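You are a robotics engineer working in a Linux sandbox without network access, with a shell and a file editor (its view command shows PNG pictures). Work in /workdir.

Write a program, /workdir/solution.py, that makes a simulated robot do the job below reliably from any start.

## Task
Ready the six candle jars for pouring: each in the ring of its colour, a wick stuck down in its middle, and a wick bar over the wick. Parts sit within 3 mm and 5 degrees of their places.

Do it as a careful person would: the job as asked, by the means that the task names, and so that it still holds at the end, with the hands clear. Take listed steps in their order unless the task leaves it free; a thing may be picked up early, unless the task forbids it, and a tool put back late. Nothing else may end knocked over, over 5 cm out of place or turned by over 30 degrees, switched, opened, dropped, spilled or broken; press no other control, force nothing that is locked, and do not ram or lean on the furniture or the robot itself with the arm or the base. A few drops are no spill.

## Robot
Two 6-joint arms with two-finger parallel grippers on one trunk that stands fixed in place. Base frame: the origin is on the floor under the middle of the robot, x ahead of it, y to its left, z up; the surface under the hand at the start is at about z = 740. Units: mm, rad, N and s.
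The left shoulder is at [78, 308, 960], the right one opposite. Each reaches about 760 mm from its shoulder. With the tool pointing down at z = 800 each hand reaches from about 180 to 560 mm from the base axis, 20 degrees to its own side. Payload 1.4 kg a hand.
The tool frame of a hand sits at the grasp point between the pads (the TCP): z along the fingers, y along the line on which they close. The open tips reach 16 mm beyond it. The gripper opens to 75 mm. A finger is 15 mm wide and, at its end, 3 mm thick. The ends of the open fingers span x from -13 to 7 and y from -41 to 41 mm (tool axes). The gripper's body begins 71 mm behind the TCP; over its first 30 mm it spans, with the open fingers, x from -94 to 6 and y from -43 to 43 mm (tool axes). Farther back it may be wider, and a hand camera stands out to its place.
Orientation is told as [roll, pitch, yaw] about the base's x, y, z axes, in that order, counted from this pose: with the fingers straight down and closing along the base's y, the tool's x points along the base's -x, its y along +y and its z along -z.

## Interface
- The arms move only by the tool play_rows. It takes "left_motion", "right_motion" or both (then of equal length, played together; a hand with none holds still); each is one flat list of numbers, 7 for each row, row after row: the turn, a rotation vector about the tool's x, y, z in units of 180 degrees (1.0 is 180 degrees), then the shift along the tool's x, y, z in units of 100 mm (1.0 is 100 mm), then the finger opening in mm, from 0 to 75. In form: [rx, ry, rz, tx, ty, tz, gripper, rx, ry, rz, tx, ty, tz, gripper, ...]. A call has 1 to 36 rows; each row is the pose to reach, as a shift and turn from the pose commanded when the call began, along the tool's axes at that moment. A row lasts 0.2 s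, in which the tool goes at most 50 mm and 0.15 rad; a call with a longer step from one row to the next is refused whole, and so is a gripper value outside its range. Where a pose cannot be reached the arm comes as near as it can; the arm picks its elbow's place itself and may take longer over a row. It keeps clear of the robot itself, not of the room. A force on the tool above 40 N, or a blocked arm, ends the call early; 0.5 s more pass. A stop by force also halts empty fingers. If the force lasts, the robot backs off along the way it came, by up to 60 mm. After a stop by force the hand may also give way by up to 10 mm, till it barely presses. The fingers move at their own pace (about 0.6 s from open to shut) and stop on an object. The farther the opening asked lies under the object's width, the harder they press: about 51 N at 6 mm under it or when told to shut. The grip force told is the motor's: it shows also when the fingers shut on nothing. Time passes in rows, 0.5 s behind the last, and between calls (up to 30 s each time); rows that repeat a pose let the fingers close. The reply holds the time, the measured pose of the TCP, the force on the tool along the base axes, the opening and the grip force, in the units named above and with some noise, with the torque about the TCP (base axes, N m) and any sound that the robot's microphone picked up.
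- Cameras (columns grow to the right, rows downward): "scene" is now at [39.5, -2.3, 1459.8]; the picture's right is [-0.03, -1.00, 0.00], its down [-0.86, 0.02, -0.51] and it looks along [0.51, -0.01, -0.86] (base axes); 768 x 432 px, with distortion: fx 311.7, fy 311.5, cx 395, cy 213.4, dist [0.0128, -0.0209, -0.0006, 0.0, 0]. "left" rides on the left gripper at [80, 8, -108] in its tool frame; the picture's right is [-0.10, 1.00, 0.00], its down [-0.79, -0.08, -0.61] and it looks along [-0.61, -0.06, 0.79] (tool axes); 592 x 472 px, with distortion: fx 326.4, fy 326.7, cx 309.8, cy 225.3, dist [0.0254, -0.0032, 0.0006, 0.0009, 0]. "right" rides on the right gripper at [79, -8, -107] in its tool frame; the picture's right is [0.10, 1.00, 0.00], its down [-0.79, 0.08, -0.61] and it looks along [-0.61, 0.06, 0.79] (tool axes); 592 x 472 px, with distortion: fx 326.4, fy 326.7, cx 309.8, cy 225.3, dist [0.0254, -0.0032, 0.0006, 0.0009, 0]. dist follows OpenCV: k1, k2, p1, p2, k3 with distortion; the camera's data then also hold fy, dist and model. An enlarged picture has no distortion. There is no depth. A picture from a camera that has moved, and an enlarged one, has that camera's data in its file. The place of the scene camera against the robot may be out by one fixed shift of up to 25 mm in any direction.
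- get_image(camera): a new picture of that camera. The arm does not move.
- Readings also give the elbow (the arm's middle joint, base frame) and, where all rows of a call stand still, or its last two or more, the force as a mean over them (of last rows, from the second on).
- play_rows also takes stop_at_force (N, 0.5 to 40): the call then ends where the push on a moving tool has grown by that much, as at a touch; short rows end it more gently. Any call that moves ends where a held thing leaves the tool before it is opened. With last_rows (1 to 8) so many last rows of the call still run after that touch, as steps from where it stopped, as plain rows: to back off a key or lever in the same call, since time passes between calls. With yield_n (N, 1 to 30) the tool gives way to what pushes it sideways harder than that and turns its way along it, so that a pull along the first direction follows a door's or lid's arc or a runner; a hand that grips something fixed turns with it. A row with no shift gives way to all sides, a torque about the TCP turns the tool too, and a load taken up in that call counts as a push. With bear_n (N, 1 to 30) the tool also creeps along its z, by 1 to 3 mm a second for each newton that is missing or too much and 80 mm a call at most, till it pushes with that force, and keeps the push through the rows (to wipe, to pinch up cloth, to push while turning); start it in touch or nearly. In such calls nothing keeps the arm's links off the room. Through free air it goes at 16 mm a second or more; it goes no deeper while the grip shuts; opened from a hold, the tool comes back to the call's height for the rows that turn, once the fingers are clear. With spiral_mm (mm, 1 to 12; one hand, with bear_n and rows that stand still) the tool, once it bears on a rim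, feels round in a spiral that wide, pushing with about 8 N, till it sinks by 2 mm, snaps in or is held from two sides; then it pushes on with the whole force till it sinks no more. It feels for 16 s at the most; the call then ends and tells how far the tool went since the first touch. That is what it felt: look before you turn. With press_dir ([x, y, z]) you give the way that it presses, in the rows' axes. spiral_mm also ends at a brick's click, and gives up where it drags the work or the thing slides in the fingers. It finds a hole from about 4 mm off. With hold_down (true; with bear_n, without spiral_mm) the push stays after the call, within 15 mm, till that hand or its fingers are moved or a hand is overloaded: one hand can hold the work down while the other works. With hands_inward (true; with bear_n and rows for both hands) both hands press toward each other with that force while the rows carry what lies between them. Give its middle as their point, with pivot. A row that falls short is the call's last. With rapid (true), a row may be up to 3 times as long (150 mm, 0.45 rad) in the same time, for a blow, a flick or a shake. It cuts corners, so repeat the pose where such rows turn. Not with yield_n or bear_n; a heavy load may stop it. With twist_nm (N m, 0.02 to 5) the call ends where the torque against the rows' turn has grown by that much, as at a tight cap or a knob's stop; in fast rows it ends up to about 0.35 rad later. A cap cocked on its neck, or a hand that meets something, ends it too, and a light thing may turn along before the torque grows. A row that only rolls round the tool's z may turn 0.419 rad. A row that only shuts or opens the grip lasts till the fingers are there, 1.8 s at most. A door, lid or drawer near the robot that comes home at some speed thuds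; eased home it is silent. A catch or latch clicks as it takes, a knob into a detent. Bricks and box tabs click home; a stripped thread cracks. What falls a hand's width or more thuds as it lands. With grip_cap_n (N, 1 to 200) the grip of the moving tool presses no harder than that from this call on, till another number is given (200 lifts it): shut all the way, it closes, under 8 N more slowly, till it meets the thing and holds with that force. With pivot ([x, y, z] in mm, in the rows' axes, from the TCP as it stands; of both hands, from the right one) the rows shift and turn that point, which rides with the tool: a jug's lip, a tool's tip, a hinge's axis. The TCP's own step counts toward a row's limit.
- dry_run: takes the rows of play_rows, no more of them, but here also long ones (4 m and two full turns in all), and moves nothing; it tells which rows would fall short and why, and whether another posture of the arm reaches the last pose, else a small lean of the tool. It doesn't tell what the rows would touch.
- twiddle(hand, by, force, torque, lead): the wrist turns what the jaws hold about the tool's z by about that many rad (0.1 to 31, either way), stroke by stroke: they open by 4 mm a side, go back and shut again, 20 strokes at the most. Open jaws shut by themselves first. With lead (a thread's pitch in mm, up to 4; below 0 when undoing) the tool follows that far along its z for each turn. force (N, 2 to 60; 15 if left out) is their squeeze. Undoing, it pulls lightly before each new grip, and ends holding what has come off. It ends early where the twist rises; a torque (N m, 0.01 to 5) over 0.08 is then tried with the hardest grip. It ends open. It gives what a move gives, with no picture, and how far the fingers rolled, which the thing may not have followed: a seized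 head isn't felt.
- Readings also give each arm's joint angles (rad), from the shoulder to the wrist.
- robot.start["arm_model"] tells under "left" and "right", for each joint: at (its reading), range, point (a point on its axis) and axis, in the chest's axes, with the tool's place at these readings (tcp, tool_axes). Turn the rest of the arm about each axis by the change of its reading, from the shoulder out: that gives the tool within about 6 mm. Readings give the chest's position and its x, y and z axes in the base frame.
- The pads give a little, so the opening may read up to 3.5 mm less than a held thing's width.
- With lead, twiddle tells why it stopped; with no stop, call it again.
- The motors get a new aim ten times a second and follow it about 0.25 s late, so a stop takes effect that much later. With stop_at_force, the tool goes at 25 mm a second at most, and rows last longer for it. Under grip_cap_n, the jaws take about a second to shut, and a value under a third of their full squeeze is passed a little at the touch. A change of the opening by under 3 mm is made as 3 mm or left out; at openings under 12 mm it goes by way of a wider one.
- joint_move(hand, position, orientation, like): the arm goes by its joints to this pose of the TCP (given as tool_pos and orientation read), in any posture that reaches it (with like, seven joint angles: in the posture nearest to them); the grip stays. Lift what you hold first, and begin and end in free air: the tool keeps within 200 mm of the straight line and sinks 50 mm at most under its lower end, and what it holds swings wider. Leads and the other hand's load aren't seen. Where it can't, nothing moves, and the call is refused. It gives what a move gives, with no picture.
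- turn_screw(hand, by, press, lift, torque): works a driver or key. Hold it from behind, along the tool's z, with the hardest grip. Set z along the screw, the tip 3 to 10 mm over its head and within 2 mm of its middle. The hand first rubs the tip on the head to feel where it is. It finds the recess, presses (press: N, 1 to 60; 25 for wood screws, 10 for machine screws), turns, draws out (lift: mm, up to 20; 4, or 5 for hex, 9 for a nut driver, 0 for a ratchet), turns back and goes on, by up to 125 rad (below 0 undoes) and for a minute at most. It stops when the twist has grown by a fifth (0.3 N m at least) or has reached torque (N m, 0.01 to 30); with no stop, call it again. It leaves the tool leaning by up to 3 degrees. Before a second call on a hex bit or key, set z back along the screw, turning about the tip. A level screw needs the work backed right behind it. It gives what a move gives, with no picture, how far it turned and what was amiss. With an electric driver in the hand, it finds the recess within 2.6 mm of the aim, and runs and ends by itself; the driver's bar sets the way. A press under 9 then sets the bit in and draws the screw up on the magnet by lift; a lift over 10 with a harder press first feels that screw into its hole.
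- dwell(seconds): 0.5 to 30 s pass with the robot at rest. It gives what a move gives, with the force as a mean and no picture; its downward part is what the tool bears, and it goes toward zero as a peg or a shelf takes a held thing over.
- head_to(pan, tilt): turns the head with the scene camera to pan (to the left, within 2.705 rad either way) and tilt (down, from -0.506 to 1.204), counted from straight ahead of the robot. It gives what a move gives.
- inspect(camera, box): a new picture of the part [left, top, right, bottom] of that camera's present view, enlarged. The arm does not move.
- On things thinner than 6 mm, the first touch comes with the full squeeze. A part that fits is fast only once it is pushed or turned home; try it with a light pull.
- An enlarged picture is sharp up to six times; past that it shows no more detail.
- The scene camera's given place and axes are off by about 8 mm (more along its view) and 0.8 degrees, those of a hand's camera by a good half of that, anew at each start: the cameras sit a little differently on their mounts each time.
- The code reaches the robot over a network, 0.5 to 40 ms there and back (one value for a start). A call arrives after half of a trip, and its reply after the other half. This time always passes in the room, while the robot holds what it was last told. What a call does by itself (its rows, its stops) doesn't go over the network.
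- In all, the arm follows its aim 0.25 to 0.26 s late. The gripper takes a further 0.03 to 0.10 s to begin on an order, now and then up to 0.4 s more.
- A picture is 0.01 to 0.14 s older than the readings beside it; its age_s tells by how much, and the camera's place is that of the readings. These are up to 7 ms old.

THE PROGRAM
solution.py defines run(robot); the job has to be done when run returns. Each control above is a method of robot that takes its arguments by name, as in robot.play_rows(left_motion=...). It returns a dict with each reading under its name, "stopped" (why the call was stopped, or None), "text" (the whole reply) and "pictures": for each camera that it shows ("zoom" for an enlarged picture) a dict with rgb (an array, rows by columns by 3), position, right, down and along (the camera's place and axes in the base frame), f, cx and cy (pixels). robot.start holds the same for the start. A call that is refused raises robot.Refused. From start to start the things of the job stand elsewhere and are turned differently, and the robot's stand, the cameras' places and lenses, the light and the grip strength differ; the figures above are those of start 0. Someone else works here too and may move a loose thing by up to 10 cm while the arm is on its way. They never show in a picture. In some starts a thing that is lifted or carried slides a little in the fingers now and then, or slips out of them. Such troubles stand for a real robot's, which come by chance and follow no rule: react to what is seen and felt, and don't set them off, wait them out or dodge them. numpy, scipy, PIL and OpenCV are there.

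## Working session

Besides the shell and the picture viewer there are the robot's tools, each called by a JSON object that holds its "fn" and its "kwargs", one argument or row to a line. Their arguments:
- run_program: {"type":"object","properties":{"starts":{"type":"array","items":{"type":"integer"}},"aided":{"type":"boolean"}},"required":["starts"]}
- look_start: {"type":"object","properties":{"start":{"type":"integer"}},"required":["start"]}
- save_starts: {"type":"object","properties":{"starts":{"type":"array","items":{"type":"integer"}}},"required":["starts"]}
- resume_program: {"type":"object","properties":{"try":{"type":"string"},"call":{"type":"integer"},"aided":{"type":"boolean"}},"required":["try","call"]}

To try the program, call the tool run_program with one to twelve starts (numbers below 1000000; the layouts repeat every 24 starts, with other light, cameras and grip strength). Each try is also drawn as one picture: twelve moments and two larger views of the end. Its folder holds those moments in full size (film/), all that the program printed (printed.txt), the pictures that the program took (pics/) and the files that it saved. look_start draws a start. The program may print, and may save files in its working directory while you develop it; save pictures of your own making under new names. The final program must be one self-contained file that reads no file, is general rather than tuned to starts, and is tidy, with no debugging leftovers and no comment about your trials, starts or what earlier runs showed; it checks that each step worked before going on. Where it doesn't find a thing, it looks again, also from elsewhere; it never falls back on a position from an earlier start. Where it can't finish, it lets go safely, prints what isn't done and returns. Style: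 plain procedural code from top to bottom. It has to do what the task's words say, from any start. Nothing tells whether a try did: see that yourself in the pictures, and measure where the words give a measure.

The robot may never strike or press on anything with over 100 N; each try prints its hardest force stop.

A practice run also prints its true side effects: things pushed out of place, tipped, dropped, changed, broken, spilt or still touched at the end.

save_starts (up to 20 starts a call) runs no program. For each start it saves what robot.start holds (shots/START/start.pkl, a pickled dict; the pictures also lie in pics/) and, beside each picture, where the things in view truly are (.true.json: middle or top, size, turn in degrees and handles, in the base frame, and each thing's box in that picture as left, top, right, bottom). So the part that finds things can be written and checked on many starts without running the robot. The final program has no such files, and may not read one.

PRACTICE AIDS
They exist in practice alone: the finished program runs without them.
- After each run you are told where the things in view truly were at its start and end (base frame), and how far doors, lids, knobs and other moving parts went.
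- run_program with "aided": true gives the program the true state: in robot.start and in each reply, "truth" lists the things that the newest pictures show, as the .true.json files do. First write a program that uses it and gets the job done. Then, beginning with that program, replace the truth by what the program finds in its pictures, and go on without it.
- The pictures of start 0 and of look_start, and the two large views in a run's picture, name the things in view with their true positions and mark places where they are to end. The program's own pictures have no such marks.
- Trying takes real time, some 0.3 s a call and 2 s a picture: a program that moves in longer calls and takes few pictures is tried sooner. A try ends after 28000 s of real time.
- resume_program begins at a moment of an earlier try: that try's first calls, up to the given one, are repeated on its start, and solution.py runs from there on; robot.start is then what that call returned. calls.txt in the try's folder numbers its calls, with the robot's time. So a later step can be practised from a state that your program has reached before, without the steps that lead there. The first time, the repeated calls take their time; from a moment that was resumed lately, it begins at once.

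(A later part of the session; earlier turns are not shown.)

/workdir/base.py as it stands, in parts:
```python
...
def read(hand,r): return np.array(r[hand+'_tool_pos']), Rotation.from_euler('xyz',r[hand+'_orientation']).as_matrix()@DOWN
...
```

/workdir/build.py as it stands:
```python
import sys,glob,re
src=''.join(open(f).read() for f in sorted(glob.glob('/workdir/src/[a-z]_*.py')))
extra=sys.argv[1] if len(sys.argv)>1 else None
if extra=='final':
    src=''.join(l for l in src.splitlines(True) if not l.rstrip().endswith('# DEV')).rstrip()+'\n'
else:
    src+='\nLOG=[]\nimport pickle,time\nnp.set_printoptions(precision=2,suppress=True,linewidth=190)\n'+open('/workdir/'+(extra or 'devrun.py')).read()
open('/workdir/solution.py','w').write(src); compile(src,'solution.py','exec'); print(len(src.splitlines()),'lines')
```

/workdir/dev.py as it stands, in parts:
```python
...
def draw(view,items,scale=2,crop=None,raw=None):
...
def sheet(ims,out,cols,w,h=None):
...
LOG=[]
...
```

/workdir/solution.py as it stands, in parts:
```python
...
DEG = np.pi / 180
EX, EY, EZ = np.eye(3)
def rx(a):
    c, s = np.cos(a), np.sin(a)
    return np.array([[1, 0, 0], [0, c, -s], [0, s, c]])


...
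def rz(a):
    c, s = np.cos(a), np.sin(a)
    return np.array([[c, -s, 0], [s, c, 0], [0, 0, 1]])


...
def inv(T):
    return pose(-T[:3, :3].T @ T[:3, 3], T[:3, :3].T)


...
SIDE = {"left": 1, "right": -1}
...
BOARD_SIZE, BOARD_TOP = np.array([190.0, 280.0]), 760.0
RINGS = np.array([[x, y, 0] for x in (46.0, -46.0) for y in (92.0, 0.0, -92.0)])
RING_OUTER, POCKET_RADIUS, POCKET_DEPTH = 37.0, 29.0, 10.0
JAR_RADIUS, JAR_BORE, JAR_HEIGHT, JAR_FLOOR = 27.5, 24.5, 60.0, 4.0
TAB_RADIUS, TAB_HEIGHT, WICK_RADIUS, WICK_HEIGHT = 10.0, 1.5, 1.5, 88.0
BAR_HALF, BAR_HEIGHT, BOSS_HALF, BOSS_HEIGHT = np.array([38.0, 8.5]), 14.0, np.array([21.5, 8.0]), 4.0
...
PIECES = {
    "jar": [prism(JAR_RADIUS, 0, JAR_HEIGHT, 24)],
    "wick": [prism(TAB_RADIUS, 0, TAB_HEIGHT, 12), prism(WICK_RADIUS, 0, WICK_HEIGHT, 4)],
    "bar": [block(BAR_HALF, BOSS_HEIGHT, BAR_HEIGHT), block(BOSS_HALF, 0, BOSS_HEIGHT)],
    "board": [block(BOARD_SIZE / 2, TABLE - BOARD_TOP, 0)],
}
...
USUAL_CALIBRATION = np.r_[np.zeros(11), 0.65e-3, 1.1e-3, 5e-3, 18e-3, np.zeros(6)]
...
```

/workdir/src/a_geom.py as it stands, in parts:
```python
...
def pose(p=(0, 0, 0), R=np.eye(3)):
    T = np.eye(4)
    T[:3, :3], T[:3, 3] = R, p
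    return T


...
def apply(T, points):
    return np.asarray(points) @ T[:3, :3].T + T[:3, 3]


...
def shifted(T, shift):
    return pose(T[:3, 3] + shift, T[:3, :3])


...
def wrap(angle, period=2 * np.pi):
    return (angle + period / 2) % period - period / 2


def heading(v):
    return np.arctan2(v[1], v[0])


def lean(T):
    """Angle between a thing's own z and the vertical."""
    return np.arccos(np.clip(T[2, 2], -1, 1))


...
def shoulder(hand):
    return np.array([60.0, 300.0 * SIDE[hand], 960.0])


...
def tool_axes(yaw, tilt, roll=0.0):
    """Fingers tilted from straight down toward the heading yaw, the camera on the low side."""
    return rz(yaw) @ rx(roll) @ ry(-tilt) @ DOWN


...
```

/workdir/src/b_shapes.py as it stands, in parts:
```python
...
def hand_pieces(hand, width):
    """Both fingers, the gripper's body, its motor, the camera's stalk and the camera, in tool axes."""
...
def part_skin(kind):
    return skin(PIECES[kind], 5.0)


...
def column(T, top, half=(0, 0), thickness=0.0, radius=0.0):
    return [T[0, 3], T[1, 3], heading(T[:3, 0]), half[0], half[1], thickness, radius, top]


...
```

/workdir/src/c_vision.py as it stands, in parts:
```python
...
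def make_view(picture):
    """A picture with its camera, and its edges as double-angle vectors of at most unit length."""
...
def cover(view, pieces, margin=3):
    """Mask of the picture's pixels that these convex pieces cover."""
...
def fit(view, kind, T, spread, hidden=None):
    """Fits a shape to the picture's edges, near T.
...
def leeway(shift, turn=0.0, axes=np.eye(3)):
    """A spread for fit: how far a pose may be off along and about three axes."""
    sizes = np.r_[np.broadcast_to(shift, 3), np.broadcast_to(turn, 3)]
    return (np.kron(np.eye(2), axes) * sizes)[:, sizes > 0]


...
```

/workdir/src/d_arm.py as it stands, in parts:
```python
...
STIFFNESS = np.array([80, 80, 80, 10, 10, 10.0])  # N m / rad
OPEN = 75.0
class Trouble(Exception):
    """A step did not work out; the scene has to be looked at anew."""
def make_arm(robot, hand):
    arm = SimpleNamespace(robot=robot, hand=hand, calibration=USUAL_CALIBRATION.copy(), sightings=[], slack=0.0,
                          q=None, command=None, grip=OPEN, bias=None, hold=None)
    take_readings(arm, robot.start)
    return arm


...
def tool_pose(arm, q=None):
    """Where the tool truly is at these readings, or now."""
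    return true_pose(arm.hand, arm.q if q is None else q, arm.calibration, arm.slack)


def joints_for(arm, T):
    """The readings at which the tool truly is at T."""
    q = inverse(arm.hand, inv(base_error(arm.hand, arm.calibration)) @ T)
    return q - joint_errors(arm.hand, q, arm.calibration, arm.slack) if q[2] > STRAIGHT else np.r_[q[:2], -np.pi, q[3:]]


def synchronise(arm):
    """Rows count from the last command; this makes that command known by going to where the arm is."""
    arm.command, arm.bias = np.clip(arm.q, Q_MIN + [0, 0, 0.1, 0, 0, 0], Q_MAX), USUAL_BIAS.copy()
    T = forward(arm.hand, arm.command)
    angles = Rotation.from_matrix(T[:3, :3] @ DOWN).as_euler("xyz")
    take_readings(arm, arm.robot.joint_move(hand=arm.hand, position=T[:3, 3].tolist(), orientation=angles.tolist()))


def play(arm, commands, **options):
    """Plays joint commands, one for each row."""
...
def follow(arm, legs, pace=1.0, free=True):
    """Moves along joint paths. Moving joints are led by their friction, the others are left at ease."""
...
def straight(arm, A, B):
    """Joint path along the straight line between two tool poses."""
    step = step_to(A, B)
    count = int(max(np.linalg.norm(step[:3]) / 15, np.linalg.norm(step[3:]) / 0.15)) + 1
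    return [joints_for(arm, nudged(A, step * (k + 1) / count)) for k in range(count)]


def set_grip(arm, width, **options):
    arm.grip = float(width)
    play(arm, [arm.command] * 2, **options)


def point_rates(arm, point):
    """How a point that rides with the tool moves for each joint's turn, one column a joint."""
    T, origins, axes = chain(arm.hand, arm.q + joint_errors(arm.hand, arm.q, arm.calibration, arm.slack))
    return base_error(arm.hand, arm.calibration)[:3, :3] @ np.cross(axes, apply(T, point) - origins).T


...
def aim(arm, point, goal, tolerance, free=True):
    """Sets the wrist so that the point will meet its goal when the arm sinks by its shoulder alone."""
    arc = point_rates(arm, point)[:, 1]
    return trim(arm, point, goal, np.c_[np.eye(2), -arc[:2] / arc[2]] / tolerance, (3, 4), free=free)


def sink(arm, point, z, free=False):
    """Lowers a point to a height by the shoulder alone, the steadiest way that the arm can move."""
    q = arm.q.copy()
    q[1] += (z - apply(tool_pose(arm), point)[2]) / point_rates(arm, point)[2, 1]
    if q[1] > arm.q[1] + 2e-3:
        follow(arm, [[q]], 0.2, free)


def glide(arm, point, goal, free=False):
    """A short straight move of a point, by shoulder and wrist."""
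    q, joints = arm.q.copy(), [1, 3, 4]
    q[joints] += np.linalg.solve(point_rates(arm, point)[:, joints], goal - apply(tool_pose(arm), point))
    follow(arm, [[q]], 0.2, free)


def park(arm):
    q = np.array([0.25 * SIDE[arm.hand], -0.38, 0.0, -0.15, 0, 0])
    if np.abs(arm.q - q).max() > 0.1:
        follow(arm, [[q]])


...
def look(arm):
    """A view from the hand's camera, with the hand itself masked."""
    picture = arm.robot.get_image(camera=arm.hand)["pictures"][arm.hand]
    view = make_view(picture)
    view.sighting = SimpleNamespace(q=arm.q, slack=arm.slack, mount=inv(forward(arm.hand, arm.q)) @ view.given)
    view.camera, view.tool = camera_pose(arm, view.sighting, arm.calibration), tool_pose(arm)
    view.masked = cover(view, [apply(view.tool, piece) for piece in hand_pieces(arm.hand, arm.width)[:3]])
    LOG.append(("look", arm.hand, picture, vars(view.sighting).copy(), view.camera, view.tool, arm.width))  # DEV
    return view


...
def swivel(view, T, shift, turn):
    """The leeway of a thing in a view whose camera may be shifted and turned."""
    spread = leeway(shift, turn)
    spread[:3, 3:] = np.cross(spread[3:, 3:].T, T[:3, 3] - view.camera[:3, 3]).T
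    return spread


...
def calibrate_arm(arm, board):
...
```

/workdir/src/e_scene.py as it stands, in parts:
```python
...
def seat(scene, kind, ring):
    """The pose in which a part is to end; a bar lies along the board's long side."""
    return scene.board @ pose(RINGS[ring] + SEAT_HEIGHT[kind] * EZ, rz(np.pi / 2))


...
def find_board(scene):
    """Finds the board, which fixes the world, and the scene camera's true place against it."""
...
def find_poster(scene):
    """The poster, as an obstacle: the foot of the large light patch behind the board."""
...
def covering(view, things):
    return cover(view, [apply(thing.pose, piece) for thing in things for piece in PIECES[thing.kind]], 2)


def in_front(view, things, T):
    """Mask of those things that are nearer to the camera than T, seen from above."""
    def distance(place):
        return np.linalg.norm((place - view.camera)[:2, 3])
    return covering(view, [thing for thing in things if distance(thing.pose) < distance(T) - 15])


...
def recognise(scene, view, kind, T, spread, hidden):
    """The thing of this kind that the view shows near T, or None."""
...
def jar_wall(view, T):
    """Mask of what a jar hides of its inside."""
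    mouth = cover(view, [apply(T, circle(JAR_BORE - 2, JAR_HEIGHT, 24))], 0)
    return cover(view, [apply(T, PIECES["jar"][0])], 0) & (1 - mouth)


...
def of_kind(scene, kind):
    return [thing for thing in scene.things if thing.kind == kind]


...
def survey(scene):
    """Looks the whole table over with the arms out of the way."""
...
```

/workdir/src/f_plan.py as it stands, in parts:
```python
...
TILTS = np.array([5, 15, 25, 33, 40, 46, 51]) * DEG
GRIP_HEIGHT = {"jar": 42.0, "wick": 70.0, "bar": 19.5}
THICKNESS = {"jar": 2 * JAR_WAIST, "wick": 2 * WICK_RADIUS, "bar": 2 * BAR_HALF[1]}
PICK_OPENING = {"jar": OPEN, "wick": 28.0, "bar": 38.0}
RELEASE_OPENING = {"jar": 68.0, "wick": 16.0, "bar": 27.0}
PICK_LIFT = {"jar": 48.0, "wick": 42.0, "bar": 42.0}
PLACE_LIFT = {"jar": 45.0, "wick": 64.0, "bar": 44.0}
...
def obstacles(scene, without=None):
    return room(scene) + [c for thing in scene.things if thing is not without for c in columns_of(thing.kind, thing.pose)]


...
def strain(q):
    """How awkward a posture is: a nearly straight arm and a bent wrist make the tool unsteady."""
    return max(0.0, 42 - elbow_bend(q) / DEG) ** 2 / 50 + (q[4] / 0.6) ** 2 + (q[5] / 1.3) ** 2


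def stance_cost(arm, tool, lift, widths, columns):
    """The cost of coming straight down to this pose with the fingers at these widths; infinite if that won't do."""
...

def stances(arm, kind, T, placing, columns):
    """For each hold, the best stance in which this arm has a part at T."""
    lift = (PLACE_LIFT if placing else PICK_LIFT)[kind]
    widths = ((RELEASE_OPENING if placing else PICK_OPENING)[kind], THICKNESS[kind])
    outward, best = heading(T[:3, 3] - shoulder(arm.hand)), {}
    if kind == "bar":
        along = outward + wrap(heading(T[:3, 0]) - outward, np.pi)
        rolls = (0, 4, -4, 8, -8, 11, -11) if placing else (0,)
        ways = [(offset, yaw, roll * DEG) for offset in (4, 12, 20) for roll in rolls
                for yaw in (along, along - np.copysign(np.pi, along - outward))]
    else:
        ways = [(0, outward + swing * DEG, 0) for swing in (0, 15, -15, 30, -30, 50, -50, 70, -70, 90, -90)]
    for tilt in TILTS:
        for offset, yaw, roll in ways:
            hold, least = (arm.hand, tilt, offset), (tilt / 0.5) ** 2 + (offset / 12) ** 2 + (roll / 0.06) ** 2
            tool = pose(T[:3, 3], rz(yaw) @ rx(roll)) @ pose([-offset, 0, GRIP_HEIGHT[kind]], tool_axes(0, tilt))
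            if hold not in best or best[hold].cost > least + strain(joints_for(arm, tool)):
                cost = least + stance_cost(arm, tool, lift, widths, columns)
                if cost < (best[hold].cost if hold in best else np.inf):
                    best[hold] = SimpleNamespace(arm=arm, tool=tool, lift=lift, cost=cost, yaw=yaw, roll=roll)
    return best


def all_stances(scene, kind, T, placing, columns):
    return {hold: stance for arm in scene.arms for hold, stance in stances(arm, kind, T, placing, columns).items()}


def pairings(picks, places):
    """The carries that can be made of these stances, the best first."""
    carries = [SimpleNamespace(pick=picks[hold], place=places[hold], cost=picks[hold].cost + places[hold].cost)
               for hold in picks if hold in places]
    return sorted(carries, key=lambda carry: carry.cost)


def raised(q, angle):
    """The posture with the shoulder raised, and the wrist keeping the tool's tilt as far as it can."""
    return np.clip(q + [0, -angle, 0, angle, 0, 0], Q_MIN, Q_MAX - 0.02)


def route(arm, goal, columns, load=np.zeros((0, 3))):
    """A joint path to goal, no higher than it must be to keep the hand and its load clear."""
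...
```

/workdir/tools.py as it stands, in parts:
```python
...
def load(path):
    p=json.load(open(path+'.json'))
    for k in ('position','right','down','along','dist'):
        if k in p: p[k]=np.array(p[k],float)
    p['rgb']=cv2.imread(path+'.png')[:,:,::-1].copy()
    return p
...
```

View /workdir/v/a.png

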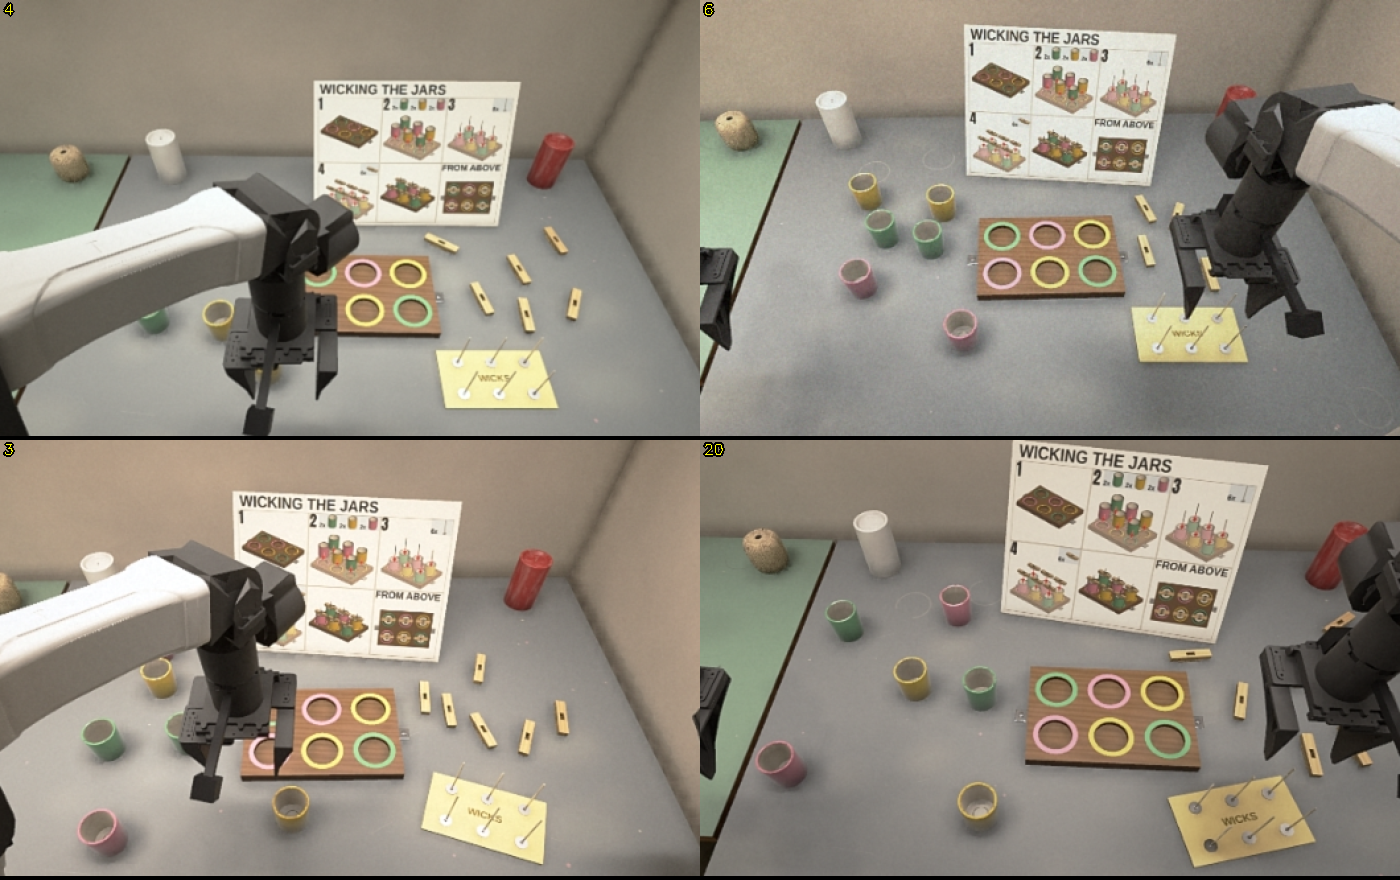

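```bash
cd /workdir && cat > t14.py <<'E'
from dev import *
L=pickle.load(open('v/layouts.pkl','rb'))
def mk(st):
    th,b=L[st]; arms=[SimpleNamespace(hand=h,calibration=USUAL_CALIBRATION.copy(),slack=0.,grip=75.) for h in SIDE]
    return SimpleNamespace(things=list(th),board=b,cards=[],poster=[column(pose([b[0,3]+225+100,b[1,3],0]),TALL,(100,225))],arms=arms)
def desc(S):
    if not S: return '   ----   '
    h=min(S,key=lambda h:S[h].cost); return '%s%02d/%02d/%d:%2.0f'%(h[0][0].upper(),h[1]/DEG+.5,h[2],abs(S[h].roll)/DEG+.5,S[h].cost)
if __name__=='__main__':
  for st in (0,1,2,4,5):
    sc=mk(st); print('==',st,sc.board[:2,3]); t=time.time()
    for i,kind in enumerate(KINDS):
        print(kind,'pick ',[desc(all_stances(sc,kind,th.pose,False,obstacles(sc,th))) for th in of_kind(sc,kind)])
        sc.things=[th for th in sc.things if th.kind!=kind]
        new=[SimpleNamespace(kind=kind,pose=seat(sc,kind,r),ring=r) for r in range(6)]; sc.things+=new
        print(kind,'place',[desc(all_stances(sc,kind,th.pose,True,obstacles(sc,th))) for th in new])
    print(time.time()-t)
E
python3 t14.py
```

```text
== 0 [ 529.58 -108.88]
jar pick  ['L05/00/0: 0', 'R05/00/0: 0', 'L51/00/0: 4', 'L25/00/0: 1', 'L05/00/0: 0', 'L05/00/0: 0']
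jar place ['R33/00/0: 1', 'R25/00/0: 1', 'R25/00/0: 1', 'R15/00/0: 0', 'R05/00/0: 0', 'R05/00/0: 0']
wick pick  ['R05/00/0: 0', 'R05/00/0: 0', 'R05/00/0: 0', 'R05/00/0: 0', 'R05/00/0: 0']
wick place ['L40/00/0: 2', 'R33/00/0: 1', 'R25/00/0: 1', 'R25/00/0: 1', 'R15/00/0: 0', 'R05/00/0: 0']
bar pick  ['R15/04/0: 0', 'R15/04/0: 0', '   ----   ', 'R15/04/0: 1', 'R40/04/0: 2']
bar place ['R46/04/4:14', 'R40/04/4:10', 'R25/04/4: 9', 'R25/04/0: 3', 'R05/04/0: 2', 'R05/04/0: 2']
5.3234381675720215
== 1 [516.83 -12.96]
jar pick  ['L05/00/0: 0', 'L05/00/0: 0', 'L33/00/0: 1', 'L05/00/0: 0', 'L33/00/0: 1', 'L05/00/0: 0']
jar place ['L25/00/0: 1', 'R33/00/0: 1', 'R25/00/0: 1', 'L05/00/0: 0', 'R15/00/0: 0', 'R05/00/0: 0']
wick pick  ['R05/00/0: 0', 'R05/00/0: 0', 'R05/00/0: 0', 'R05/00/0: 0', 'R05/00/0: 0', 'R05/00/0: 0']
wick place ['L33/00/0: 1', 'R33/00/0: 2', 'R25/00/0: 1', 'L15/00/0: 0', 'R25/00/0: 1', 'R05/00/0: 0']
bar pick  ['   ----   ', '   ----   ', 'R25/04/0: 1', 'R51/04/0: 4', 'R15/04/0: 1']
bar place ['L51/04/0: 7', 'R51/12/0: 9', 'R46/04/0: 7', 'L05/04/0: 2', 'R15/04/0: 2', 'R05/04/0: 2']
4.842084646224976
== 2 [522.44  91.11]
jar pick  ['   ----   ', 'L05/00/0: 0', 'L05/00/0: 0', 'L33/00/0: 1', 'L05/00/0: 0', 'L15/00/0: 0']
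jar place ['L25/00/0: 1', 'L25/00/0: 1', 'R33/00/0: 1', 'L05/00/0: 0', 'L05/00/0: 0', 'R15/00/0: 0']
wick pick  ['R05/00/0: 0', 'R05/00/0: 0', 'R05/00/0: 0', 'R05/00/0: 0', 'R05/00/0: 0']
wick place ['L25/00/0: 1', 'L33/00/0: 1', 'R40/00/0: 2', 'L05/00/0: 0', 'L15/00/0: 0', 'R25/00/0: 1']
bar pick  ['R15/04/0: 0', 'R51/04/0: 8', 'R15/04/0: 0', 'R46/04/0: 3', 'R05/04/0: 0']
bar place ['L25/04/4: 7', 'L40/04/4: 9', 'R51/04/4:11', 'L05/04/0: 2', 'L05/04/0: 2', 'L25/04/0: 3']
4.108281850814819
== 4 [568.58 -59.82]
jar pick  ['L05/00/0: 0', 'L05/00/0: 0', 'L40/00/0: 2', 'L33/00/0: 1', 'L05/00/0: 0', 'L51/00/0: 5']
jar place ['L40/00/0: 2', 'R40/00/0: 2', 'R33/00/0: 1', 'L25/00/0: 1', 'R25/00/0: 1', 'R15/00/0: 0']
wick pick  ['R05/00/0: 0', 'R05/00/0: 0', 'R05/00/0: 0', 'R05/00/0: 0', 'R05/00/0: 0', 'R05/00/0: 0']
wick place ['L46/00/0: 3', 'R40/00/0: 2', 'R33/00/0: 1', 'L25/00/0: 1', 'R25/00/0: 1', 'R15/00/0: 0']
bar pick  ['   ----   ', 'R15/04/0: 0', 'R05/04/0: 0', 'R33/04/0: 2', 'R15/04/0: 0']
bar place ['   ----   ', '   ----   ', '   ----   ', 'L33/04/0: 4', 'R33/04/0: 4', 'R15/04/0: 2']
3.6625378131866455
== 5 [523.96  42.21]
jar pick  ['L05/00/0: 0', 'L05/00/0: 0', 'L15/00/0: 0', 'L33/00/0: 1', 'L25/00/0: 1', 'L05/00/0: 0']
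jar place ['L25/00/0: 1', 'L33/00/0: 1', 'R33/00/0: 1', 'L05/00/0: 0', 'L15/00/0: 0', 'R15/00/0: 0']
wick pick  ['R05/00/0: 0', 'R05/00/0: 0', 'R05/00/0: 0', 'R05/00/0: 0', 'R05/00/0: 0', 'R05/00/0: 0']
wick place ['L25/00/0: 1', 'L33/00/0: 1', 'R33/00/0: 1', 'L05/00/0: 0', 'L15/00/0: 0', 'R15/00/0: 0']
bar pick  ['R15/04/0: 1', 'R05/04/0: 0', '   ----   ', 'R46/04/0: 3', 'R05/04/0: 0']
bar place ['L33/04/4: 8', 'L46/04/4:10', 'R51/04/0: 9', 'L05/04/0: 2', 'L15/04/0: 2', 'R15/04/0: 2']
5.0928332805633545
```

```bash
cd /workdir && python3 - <<'E'
p='src/f_plan.py'; s=open(p).read()
a=s.index("def stances(arm"); b=s.index("def all_stances")
s=s[:a]+'''def ways_round(arm, kind, T, purpose):
    """The ways in which the hand can stand at a part: offset along it, yaw, roll, and what that costs."""
    outward = heading(T[:3, 3] - shoulder(arm.hand))
    if kind != "bar":
        return [(0, outward + swing * DEG, 0, 0) for swing in (0, 15, -15, 30, -30, 50, -50, 70, -70, 90, -90)]
    along = outward + wrap(heading(T[:3, 0]) - outward, np.pi)
    if purpose == "turn":
        return [(0, along + askew * DEG, 0, 0) for askew in (55, -55, 40, -40, 25, -25)]
    ends = (along, along - np.copysign(np.pi, along - outward))
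    if purpose == "pick":
        return [(offset, yaw, 0, (offset / 12) ** 2) for offset in (4, 12, 20) for yaw in ends]
    inward = np.sign(outward - along)
    poses = [(yaw, roll, (roll / 3.5) ** 2) for yaw in ends for roll in (0, 4, -4, 7, -7)]
    poses += [(along + inward * askew * DEG, 0, 9 + askew / 8) for askew in (15, 25, 35, 50)]
    return [(offset, yaw, roll * DEG, cost) for offset in (4, 12, 20) for yaw, roll, cost in poses]


def stances(arm, kind, T, purpose, columns):
    """For each hold, the best stance in which this arm can pick, place or turn a part at T."""
    lift = (PLACE_LIFT if purpose == "place" else PICK_LIFT)[kind]
    opening = {"pick": PICK_OPENING[kind], "place": RELEASE_OPENING[kind], "turn": OPEN}[purpose]
    best = {}
    for offset, yaw, roll, extra in ways_round(arm, kind, T, purpose):
        for tilt in TILTS:
            hold, least = (arm.hand, tilt, offset), extra + (tilt / 0.5) ** 2
            part = pose(T[:3, 3], rz(yaw) @ rx(roll))
            tool = part @ pose([-offset, 0, GRIP_HEIGHT[kind]], tool_axes(0, tilt))
            bound = best[hold].cost if hold in best else np.inf
            if least + strain(joints_for(arm, tool)) < bound:
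                cost = least + stance_cost(arm, tool, lift, (opening, THICKNESS[kind]), columns)
                if cost < bound:
                    best[hold] = SimpleNamespace(arm=arm, part=part, tool=tool, lift=lift, opening=opening, cost=cost)
    return best


'''+s[b:]
s=s.replace('''def all_stances(scene, kind, T, placing, columns):
    return {hold: stance for arm in scene.arms for hold, stance in stances(arm, kind, T, placing, columns).items()}''','''def all_stances(scene, kind, T, purpose, columns):
    return {hold: stance for arm in scene.arms for hold, stance in stances(arm, kind, T, purpose, columns).items()}''')
open(p,'w').write(s)
p='src/d_arm.py'; s=open(p).read()
s=s.replace('''    picture = arm.robot.get_image(camera=arm.hand)["pictures"][arm.hand]
''','''    reply = arm.robot.get_image(camera=arm.hand)
    picture = reply["pictures"][arm.hand]
''')
s=s.replace("view.camera, view.tool, arm.width))  # DEV","view.camera, view.tool, arm.width, reply.get('truth')))  # DEV")
open(p,'w').write(s)
E
cat > src/g_hands.py <<'E'
# ---------------------------------------------------------------- picking up and setting down
# While a part is held, arm.hold is its pose in the tool's axes.

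TCP = np.zeros(3)


def travel(scene, arm, tool, load=None):
    """Takes the hand, with the thing that it holds, to a pose in free air."""
    points = apply(arm.hold, part_skin(load.kind)) if load else np.zeros((0, 3))
    follow(arm, [[q] for q in route(arm, joints_for(arm, tool), obstacles(scene, load), points)])


def slide(arm, tool, pace=0.5, free=True):
    follow(arm, [straight(arm, tool_pose(arm), tool)], pace, free)


def rise(arm, height):
    slide(arm, shifted(tool_pose(arm), height * EZ), free=False)


def held_pose(arm):
    return tool_pose(arm) @ arm.hold


def check_grip(arm, kind):
    if not THICKNESS[kind] - 4.5 < arm.width < THICKNESS[kind] + 3:
        raise Trouble("the fingers do not hold the %s" % kind)


def reach_for(scene, thing, stance):
    """Brings the open fingers round a thing, and gives the thing's pose turned like the hand."""
    arm, kind = stance.arm, thing.kind
    arm.grip = stance.opening
    travel(scene, arm, shifted(stance.tool, stance.lift * EZ))
    view = look(arm)
    spread = leeway((3, 3, 0.7), (0, 0, 3 * DEG * (kind == "bar")))
    seen = recognise(scene, view, kind, thing.pose, spread, in_front(view, scene.things, thing.pose))
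    note("pick", view, kind, thing.pose, seen and seen.pose, seen and seen.support)  # DEV
    if seen is None:
        raise Trouble("the %s is not where it was" % kind)
    change, thing.pose = seen.pose @ inv(thing.pose), seen.pose
    tool = change @ stance.tool
    slide(arm, shifted(tool, 7 * EZ))
    aim(arm, TCP, tool[:3, 3], 1.0)
    sink(arm, TCP, tool[2, 3])
    return change @ stance.part


def pick_up(scene, thing, stance):
    arm = stance.arm
    part = reach_for(scene, thing, stance)
    set_grip(arm, 0)
    check_grip(arm, thing.kind)
    hold = inv(tool_pose(arm)) @ part
    note("grip", None, thing.kind, hold[:3, 3], arm.width)  # DEV
    arm.hold = pose(hold[:3, 3] * [1, 0, 1], (inv(stance.tool) @ stance.part)[:3, :3])
    rise(arm, stance.lift)
    check_grip(arm, thing.kind)


def see_held(arm, view, kind, hidden=None):
    """Corrects the hold by the picture; the part may have slid and swung between the pads."""
    swing = np.r_[np.cross(view.tool[:3, 1], view.tool[:3, :3] @ arm.hold[:3, 3]), view.tool[:3, 1]]
    for slip in (1.0, 5.0):
        spread = np.c_[leeway((slip, 0.7, slip), (0.7 * DEG, 0, 0.7 * DEG), view.tool[:3, :3]), swing * 1.5 * slip * DEG]
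        seen = fit(view, kind, view.tool @ arm.hold, spread, hidden)
        note("held", view, kind, view.tool @ arm.hold, seen.pose, seen.support, seen.count)  # DEV
        if seen.support > 0.6:
            arm.hold = inv(view.tool) @ seen.pose
            return
    raise Trouble("the %s is not seen in the hand" % kind)


def hidden_by_load(arm, view, kind):
    return cover(view, [apply(view.tool @ arm.hold, piece) for piece in PIECES[kind]])


def seated(scene, kind, ring):
    return next((thing for thing in of_kind(scene, kind) if thing.ring == ring), None)


def see_ring(scene, arm, view, ring):
    """Where the hand's camera finds a jar's seat."""
    hidden = hidden_by_load(arm, view, "jar") | covering(view, [thing for thing in scene.things if thing.ring is not None])
    seen = fit(view, "board", scene.board, swivel(view, scene.board, 0.8, 0.2 * DEG), hidden)
    note("board", view, "board", scene.board, seen.pose, seen.support, seen.count)  # DEV
    return apply(seen.pose if seen.support > 0.6 else scene.board, RINGS[ring] - POCKET_DEPTH * EZ)


def see_jar(scene, view, ring, hidden):
    """Where the hand's camera finds the jar in a ring."""
    jar = seated(scene, "jar", ring)
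    hidden = hidden | in_front(view, scene.things, jar.pose)
    upright = pose(np.r_[jar.pose[:2, 3], BOARD_TOP - POCKET_DEPTH])
    seen = fit(view, "jar", upright, leeway((2, 2, 1.5)), hidden)
    note("jar", view, "jar", upright, seen.pose, seen.support, seen.count)  # DEV
    if seen.support < 0.45:
        raise Trouble("the jar is not seen in its ring")
    return seen.pose


def bring(arm, stance, place, pace=0.5):
    """Takes the held part straight to a place, turned as planned."""
    slide(arm, pose(place, stance.part[:3, :3]) @ inv(arm.hold), pace)


def hover(scene, thing, stance, aside=0.0):
    """Carries a thing over its place, and checks in a picture how the hand has it."""
    arm = stance.arm
    part = shifted(stance.part, stance.lift * EZ + aside * stance.part[:3, 1])
    travel(scene, arm, part @ inv(arm.hold), thing)
    check_grip(arm, thing.kind)
    view = look(arm)
    see_held(arm, view, thing.kind)
    return view


def let_go(arm, stance):
    set_grip(arm, stance.opening)
    arm.hold = None
    rise(arm, stance.lift)


def place_jar(scene, thing, stance, ring):
    arm = stance.arm
    goal = see_ring(scene, arm, hover(scene, thing, stance), ring)
    bring(arm, stance, goal + (POCKET_DEPTH + 7) * EZ)
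    view = look(arm)  # DEV
    see_held(arm, view, "jar")  # DEV
    note("goal2", None, see_ring(scene, arm, view, ring) - goal)  # DEV
    foot = arm.hold[:3, 3]
    aim(arm, foot, goal + (POCKET_DEPTH - 1) * EZ, 0.8)
    note("aimed", None, held_pose(arm)[:3, 3] - goal)  # DEV
    sink(arm, foot, goal[2] + POCKET_DEPTH - 4)
    note("entered", None, held_pose(arm)[:3, 3] - goal)  # DEV
    glide(arm, foot, goal)
    note("down", None, held_pose(arm)[:3, 3] - goal, lean(held_pose(arm)) / DEG)  # DEV
    let_go(arm, stance)


def press(arm, point, force):
    """Pushes straight down through a point that rests on something, then eases off."""
    torque = point_rates(arm, point).T @ (-force * EZ) / 1000
    rest = arm.q + arm.bias
    for share in (0.5, 1.0, 1.0, 0.0):
        play(arm, list(np.linspace(arm.command, rest + share * torque / STIFFNESS, 4)[1:]))
        note("press", None, share, held_pose(arm)[:3, 3], arm.force, (arm.command - arm.q) * 1e3)  # DEV


def place_wick(scene, thing, stance, ring):
    arm = stance.arm
    view = hover(scene, thing, stance)
    goal = apply(see_jar(scene, view, ring, hidden_by_load(arm, view, "wick")), JAR_FLOOR * EZ)
    bring(arm, stance, goal + 9 * EZ)
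    view = look(arm)  # DEV
    note("goal2", None, apply(see_jar(scene, view, ring, hidden_by_load(arm, view, "wick")), JAR_FLOOR * EZ) - goal)  # DEV
    foot = arm.hold[:3, 3]
    aim(arm, foot, goal, 0.6)
    note("aimed", None, held_pose(arm)[:3, 3] - goal)  # DEV
    sink(arm, foot, goal[2] - 2)
    note("down", None, held_pose(arm)[:3, 3] - goal, lean(held_pose(arm)) / DEG)  # DEV
    press(arm, foot, 12.0)
    let_go(arm, stance)


def place_bar(scene, thing, stance, ring):
    arm = stance.arm
    view = hover(scene, thing, stance, -20.0 * SIDE[arm.hand])
    hidden = hidden_by_load(arm, view, "bar")
    jar = see_jar(scene, view, ring, hidden)
    spread = leeway((0.5, 2, 0), (1 * DEG, 0, 0), stance.part[:3, :3])
    wick = fit(view, "wick", shifted(jar, JAR_FLOOR * EZ), spread, hidden | jar_wall(view, jar))
    note("wick", view, "wick", shifted(jar, JAR_FLOOR * EZ), wick.pose, wick.support, wick.count)  # DEV
    tip, foot = apply(wick.pose, WICK_HEIGHT * EZ), arm.hold[:3, 3]
    bring(arm, stance, tip + 7 * EZ)
    aim(arm, foot, tip, 0.6)
    note("aimed", None, held_pose(arm)[:3, 3] - tip)  # DEV
    sink(arm, foot, tip[2] - 5)
    note("entered", None, held_pose(arm)[:3, 3] - tip)  # DEV
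    goal = apply(jar, (JAR_HEIGHT - BOSS_HEIGHT) * EZ)
    bring(arm, stance, goal + 9 * EZ, 0.25)
    view = look(arm)
    see_held(arm, view, "bar")
    goal2 = apply(see_jar(scene, view, ring, hidden_by_load(arm, view, "bar")), (JAR_HEIGHT - BOSS_HEIGHT) * EZ)
    note("goal2", None, goal2 - goal)  # DEV
    goal, foot = goal2, arm.hold[:3, 3]
    aim(arm, foot, goal + 3 * EZ, 0.6, False)
    note("aimed", None, held_pose(arm)[:3, 3] - goal)  # DEV
    sink(arm, foot, goal[2] + 0.5)
    note("down", None, held_pose(arm)[:3, 3] - goal, lean(held_pose(arm)) / DEG)  # DEV
    let_go(arm, stance)


PLACE = {"jar": place_jar, "wick": place_wick, "bar": place_bar}


def set_up(robot):
    """Gets the arms out of the way, finds the board and the things, and calibrates both arms."""
    scene = SimpleNamespace(robot=robot, arms=[make_arm(robot, hand) for hand in SIDE], things=[], cards=[])
    for arm in scene.arms:
        synchronise(arm)
        park(arm)
    find_board(scene)
    scene.poster = find_poster(scene)
    for arm in scene.arms:
        calibrate_arm(arm, scene.board)
    return scene


E
cat > devtools.py <<'E'
def brief(x):
    if isinstance(x, np.ndarray) and x.shape == (4, 4): return '%s/%.1f/%.1f' % (x[:3, 3].round(1), heading(x[:3, 0]) / DEG, lean(x) / DEG)
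    if isinstance(x, (float, np.floating)): return '%.2f' % x
    return str(x)
def note(what, view, *values):
    looks = sum(e[0] == 'look' for e in LOG) - 1
    LOG.append(('note', what, looks if view is not None else None, values))
    times = [e[2] for e in LOG if e[0] == 'play']
    print('%6.1f' % (times[-1] if times else 0), what, '#%d' % looks if view is not None else '', *map(brief, values))
def save_log():
    out = []
    for e in LOG:
        if e[0] in ('look', 'scene'):
            k = 2 if e[0] == 'look' else 1; p = dict(e[k]); p['rgb'] = cv2.imencode('.png', np.asarray(p['rgb']))[1]
            e = e[:k] + (p,) + e[k + 1:]
        out.append(e)
    pickle.dump(out, open('log.pkl', 'wb'))
E
python3 - <<'E'
p='/workdir/build.py'; s=open(p).read()
s=s.replace("+open('/workdir/'+(extra or 'devrun.py')).read()","+open('/workdir/devtools.py').read()+open('/workdir/'+(extra or 'devrun.py')).read()")
open(p,'w').write(s)
p='/workdir/dev.py'; s=open(p).read()
s+='''
exec(open('/workdir/devtools.py').read())
def load(run):
    L=pickle.load(open(glob.glob(f'/workdir/runs/{run}*/log.pkl')[0],'rb'))
    for e in L:
        if e[0] in ('look','scene'):
            p=e[2 if e[0]=='look' else 1]
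            if p['rgb'].ndim<3: p['rgb']=cv2.imdecode(p['rgb'],1)
    return L
def hand_view(e):
    v=make_view(e[2]); v.camera,v.tool=e[4],e[5]; v.masked=cover(v,[apply(v.tool,p) for p in hand_pieces(e[1],e[6])[:3]]); return v
def show_looks(L,ids,out='v/a.png',cols=3,w=520,crop=None):
    looks=[e for e in L if e[0]=='look']; ims=[]
    for i in ids:
        v=hand_view(looks[i]); items=[(e[3][0],e[3][2]) for e in L if e[0]=='note' and e[2]==i and len(e[3])>2 and e[3][2] is not None]
        ims.append((draw(v,items,2,crop,raw=looks[i][2]['rgb']),str(i)))
    sheet(ims,out,cols,w)
'''
open(p,'w').write(s)
E
cat > exp7.py <<'E'
def run(robot):
    try:
        scene=set_up(robot); survey(scene)
        for t in scene.things: note('thing',None,t.kind,t.pose,t.support)
        for ring in (1,5):
          for kind in KINDS:
            places=all_stances(scene,kind,seat(scene,kind,ring),'place',obstacles(scene)); best=None
            for t in of_kind(scene,kind):
                if t.ring is None and ring in t.rings:
                    c=pairings(all_stances(scene,kind,t.pose,'pick',obstacles(scene,t)),places)
                    if c and (best is None or c[0].cost<best[0].cost): best=(c[0],t)
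            c,t=best; note('PLAN',None,kind,ring,c.pick.arm.hand,c.cost,c.pick.tool,c.place.tool)
            synchronise(c.pick.arm)
            pick_up(scene,t,c.pick); PLACE[kind](scene,t,c.place,ring)
            look(c.pick.arm)
            t.pose,t.ring=seat(scene,kind,ring),ring
            follow(c.pick.arm,[[raised(c.pick.arm.q,.3)]]); park(c.pick.arm)
        survey(scene)
        for t in scene.things: note('thing',None,t.kind,t.pose,t.support,t.ring)
    except Exception:
        import traceback; print(traceback.format_exc())
    save_log()
E
python3 build.py exp7.py
```

```text
1362 lines
```

{"fn": "run_program", "kwargs": {
  "starts": [0],
  "aided": true
}}

```text
start 0: the program ran to its end; ended at 290 s after 201 calls; force stops 0; side effects: none; picture: runs/015_start0/film.png
truly, at the start (base frame, mm): candle jar middle [517.0, 211.0, 770.0], turned -45.0 degrees; tabbed wick middle [377.0, -306.0, 789.0], turned -108.0 degrees; wick bar middle [559.0, -293.0, 747.0], turned 13.0 degrees; candle jar middle [303.0, -108.0, 770.0], turned 122.0 degrees; tabbed wick middle [359.0, -363.0, 789.0], turned -108.0 degrees; wick bar middle [562.0, -372.0, 747.0], turned 5.0 degrees; candle jar middle [685.0, 166.0, 770.0], turned -120.0 degrees; tabbed wick middle [340.0, -420.0, 789.0], turned -108.0 degrees; wick bar middle [663.0, -318.0, 747.0], turned -85.0 degrees; candle jar middle [578.0, 342.0, 770.0], turned -28.0 degrees; tabbed wick middle [434.0, -324.0, 789.0], turned -108.0 degrees; wick bar middle [560.0, -430.0, 747.0], turned 10.0 degrees; candle jar middle [350.0, 404.0, 770.0], turned -88.0 degrees; tabbed wick middle [416.0, -381.0, 789.0], turned -108.0 degrees; wick bar middle [656.0, -503.0, 747.0],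 turned -13.0 degrees; candle jar middle [402.0, 80.0, 770.0], turned 150.0 degrees
truly, at the end (base frame, mm): candle jar middle [565.0, -110.0, 782.0], turned -72.0 degrees; tabbed wick middle [377.0, -306.0, 789.0], turned -108.0 degrees; wick bar middle [559.0, -293.0, 747.0], turned 13.0 degrees; candle jar middle [303.0, -108.0, 770.0], turned 122.0 degrees; tabbed wick middle [358.0, -363.0, 789.0], turned -108.0 degrees; wick bar middle [475.0, -203.0, 815.0], turned 91.0 degrees; candle jar middle [475.0, -203.0, 782.0], turned -158.0 degrees; tabbed wick middle [475.0, -202.0, 802.0], turned -72.0 degrees; wick bar middle [663.0, -318.0, 747.0], turned -85.0 degrees; candle jar middle [578.0, 342.0, 770.0], turned -28.0 degrees; tabbed wick middle [434.0, -324.0, 789.0], turned -108.0 degrees; wick bar middle [565.0, -111.0, 815.0], turned 90.0 degrees; candle jar middle [350.0, 404.0, 770.0], turned -88.0 degrees; tabbed wick middle [415.0, -381.0, 789.0], turned -108.0 degrees; wick bar middle [656.0, -503.0, 747.0], turned -13.0 degrees; candle jar middle [402.0, 80.0, 770.0], turned 150.0 degrees
0/0.0 [ 481.8 -207.7  751.6]/0.0/0.0 0.88 144
 239.0 jar #38 jar [ 480.9 -207.1  750. ]/0.0/0.0 [ 481.8 -208.7  751.8]/0.0/0.0 0.79 116
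 239.0 goal2  [ 0.04 -1.02  0.21]
 243.4 aimed  [3.86 0.73 7.79]
 244.6 down  [0.82 0.02 1.32] 0.36
 245.7 press  0.50 [ 482.7  -208.14  756.84] [1.2 0.6 2.2] [ -1.79  30.36  15.41 -14.1    1.19   0.45]
 246.8 press  1.00 [ 482.42 -208.33  755.84] [-1.9  0.4 10.7] [ -0.41  59.34  30.43 -27.19   1.7    0.22]
 248.0 press  1.00 [ 482.52 -208.29  755.94] [-1.6  0.1  9.7] [ -0.57  58.72  31.93 -28.3    1.65   0.25]
 249.1 press  0.00 [ 482.83 -207.63  757.63] [-2.1 -0.2  0. ] [ 0.04  1.19 -0.16 -0.43 -0.85  0.57]
 256.0 PLAN  bar 5 right 2.76 [ 568.2 -376.2  759.5]/-173.6/165.0 [ 481.  -211.1  825.5]/-89.1/165.0
 261.0 pick #40 bar [ 572.1 -375.7  740. ]/6.4/0.0 [ 572.4 -376.4  740.2]/6.5/0.0 0.99
 265.8 grip  bar [ 3.53  0.02 20.82] 16.40
 272.4 held #41 bar [ 457.  -208.9  845.8]/90.7/0.9 [ 457.1 -208.8  846.3]/90.6/1.1 0.63 52
 272.4 jar #41 jar [ 480.9 -207.1  750. ]/0.0/0.0 [ 481.4 -207.1  751.6]/0.0/0.0 0.74 122
 272.4 wick #41 wick [ 481.4 -207.1  755.6]/0.0/0.0 [ 481.2 -207.1  755.6]/-0.0/0.0 0.63 43
 275.0 aimed  [1.92 0.48 8.21]
 276.4 entered  [-0.25 -0.13 -2.53]
 277.7 held #42 bar [ 482.  -204.9  817.3]/91.2/0.1 [ 482.1 -205.2  817.4]/91.3/0.2 0.78 51
 277.7 jar #42 jar [ 480.9 -207.1  750. ]/0.0/0.0 [ 481.6 -207.2  751.2]/0.0/0.0 0.74 110
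 277.7 goal2  [ 0.23 -0.15 -0.37]
 279.0 aimed  [ 2.54  1.15 10.49]
 280.2 down  [0.65 0.27 2.28] 0.80
 288.0 thing  jar [ 481.9 -208.   750.7]/90.9/0.1 0.74 5
 288.0 thing  bar [ 482.3 -207.7  806.3]/91.9/0.9 0.78 5
 288.0 thing  jar [ 572.4 -114.   750.3]/90.9/0.5 0.78 1
 288.0 thing  bar [ 571.8 -114.1  806.1]/91.8/0.7 0.83 1
 288.0 thing  jar [ 308.3 -115.1  740. ]/0.0/0.0 0.87 None
 288.0 thing  jar [404.4  74.  740. ]/0.0/0.0 0.85 None
 288.0 thing  jar [575.9 338.7 740. ]/0.0/0.0 0.83 None
 288.0 thing  jar [347.2 396.2 740. ]/0.0/0.0 0.80 None
 288.0 thing  wick [ 386.9 -312.9  745. ]/0.0/0.0 0.93 None
 288.0 thing  wick [ 425.7 -386.9  745. ]/0.0/0.0 0.85 None
 288.0 thing  wick [ 369.  -370.5  745. ]/0.0/0.0 0.83 None
 288.0 thing  wick [ 443.1 -329.6  745. ]/0.0/0.0 0.82 None
 288.0 thing  wick [738.4 -31.1 740. ]/0.0/0.0 0.74 None
 288.0 thing  bar [ 672.3 -319.8  740. ]/96.0/0.0 0.81 None
 288.0 thing  bar [ 668.7 -504.4  740. ]/167.2/0.0 0.80 None
 288.0 thing  bar [ 709.3 -452.   740. ]/1.5/0.0 0.79 None
 288.0 thing  bar [ 567.5 -296.5  740. ]/13.5/0.0 0.77 None
```

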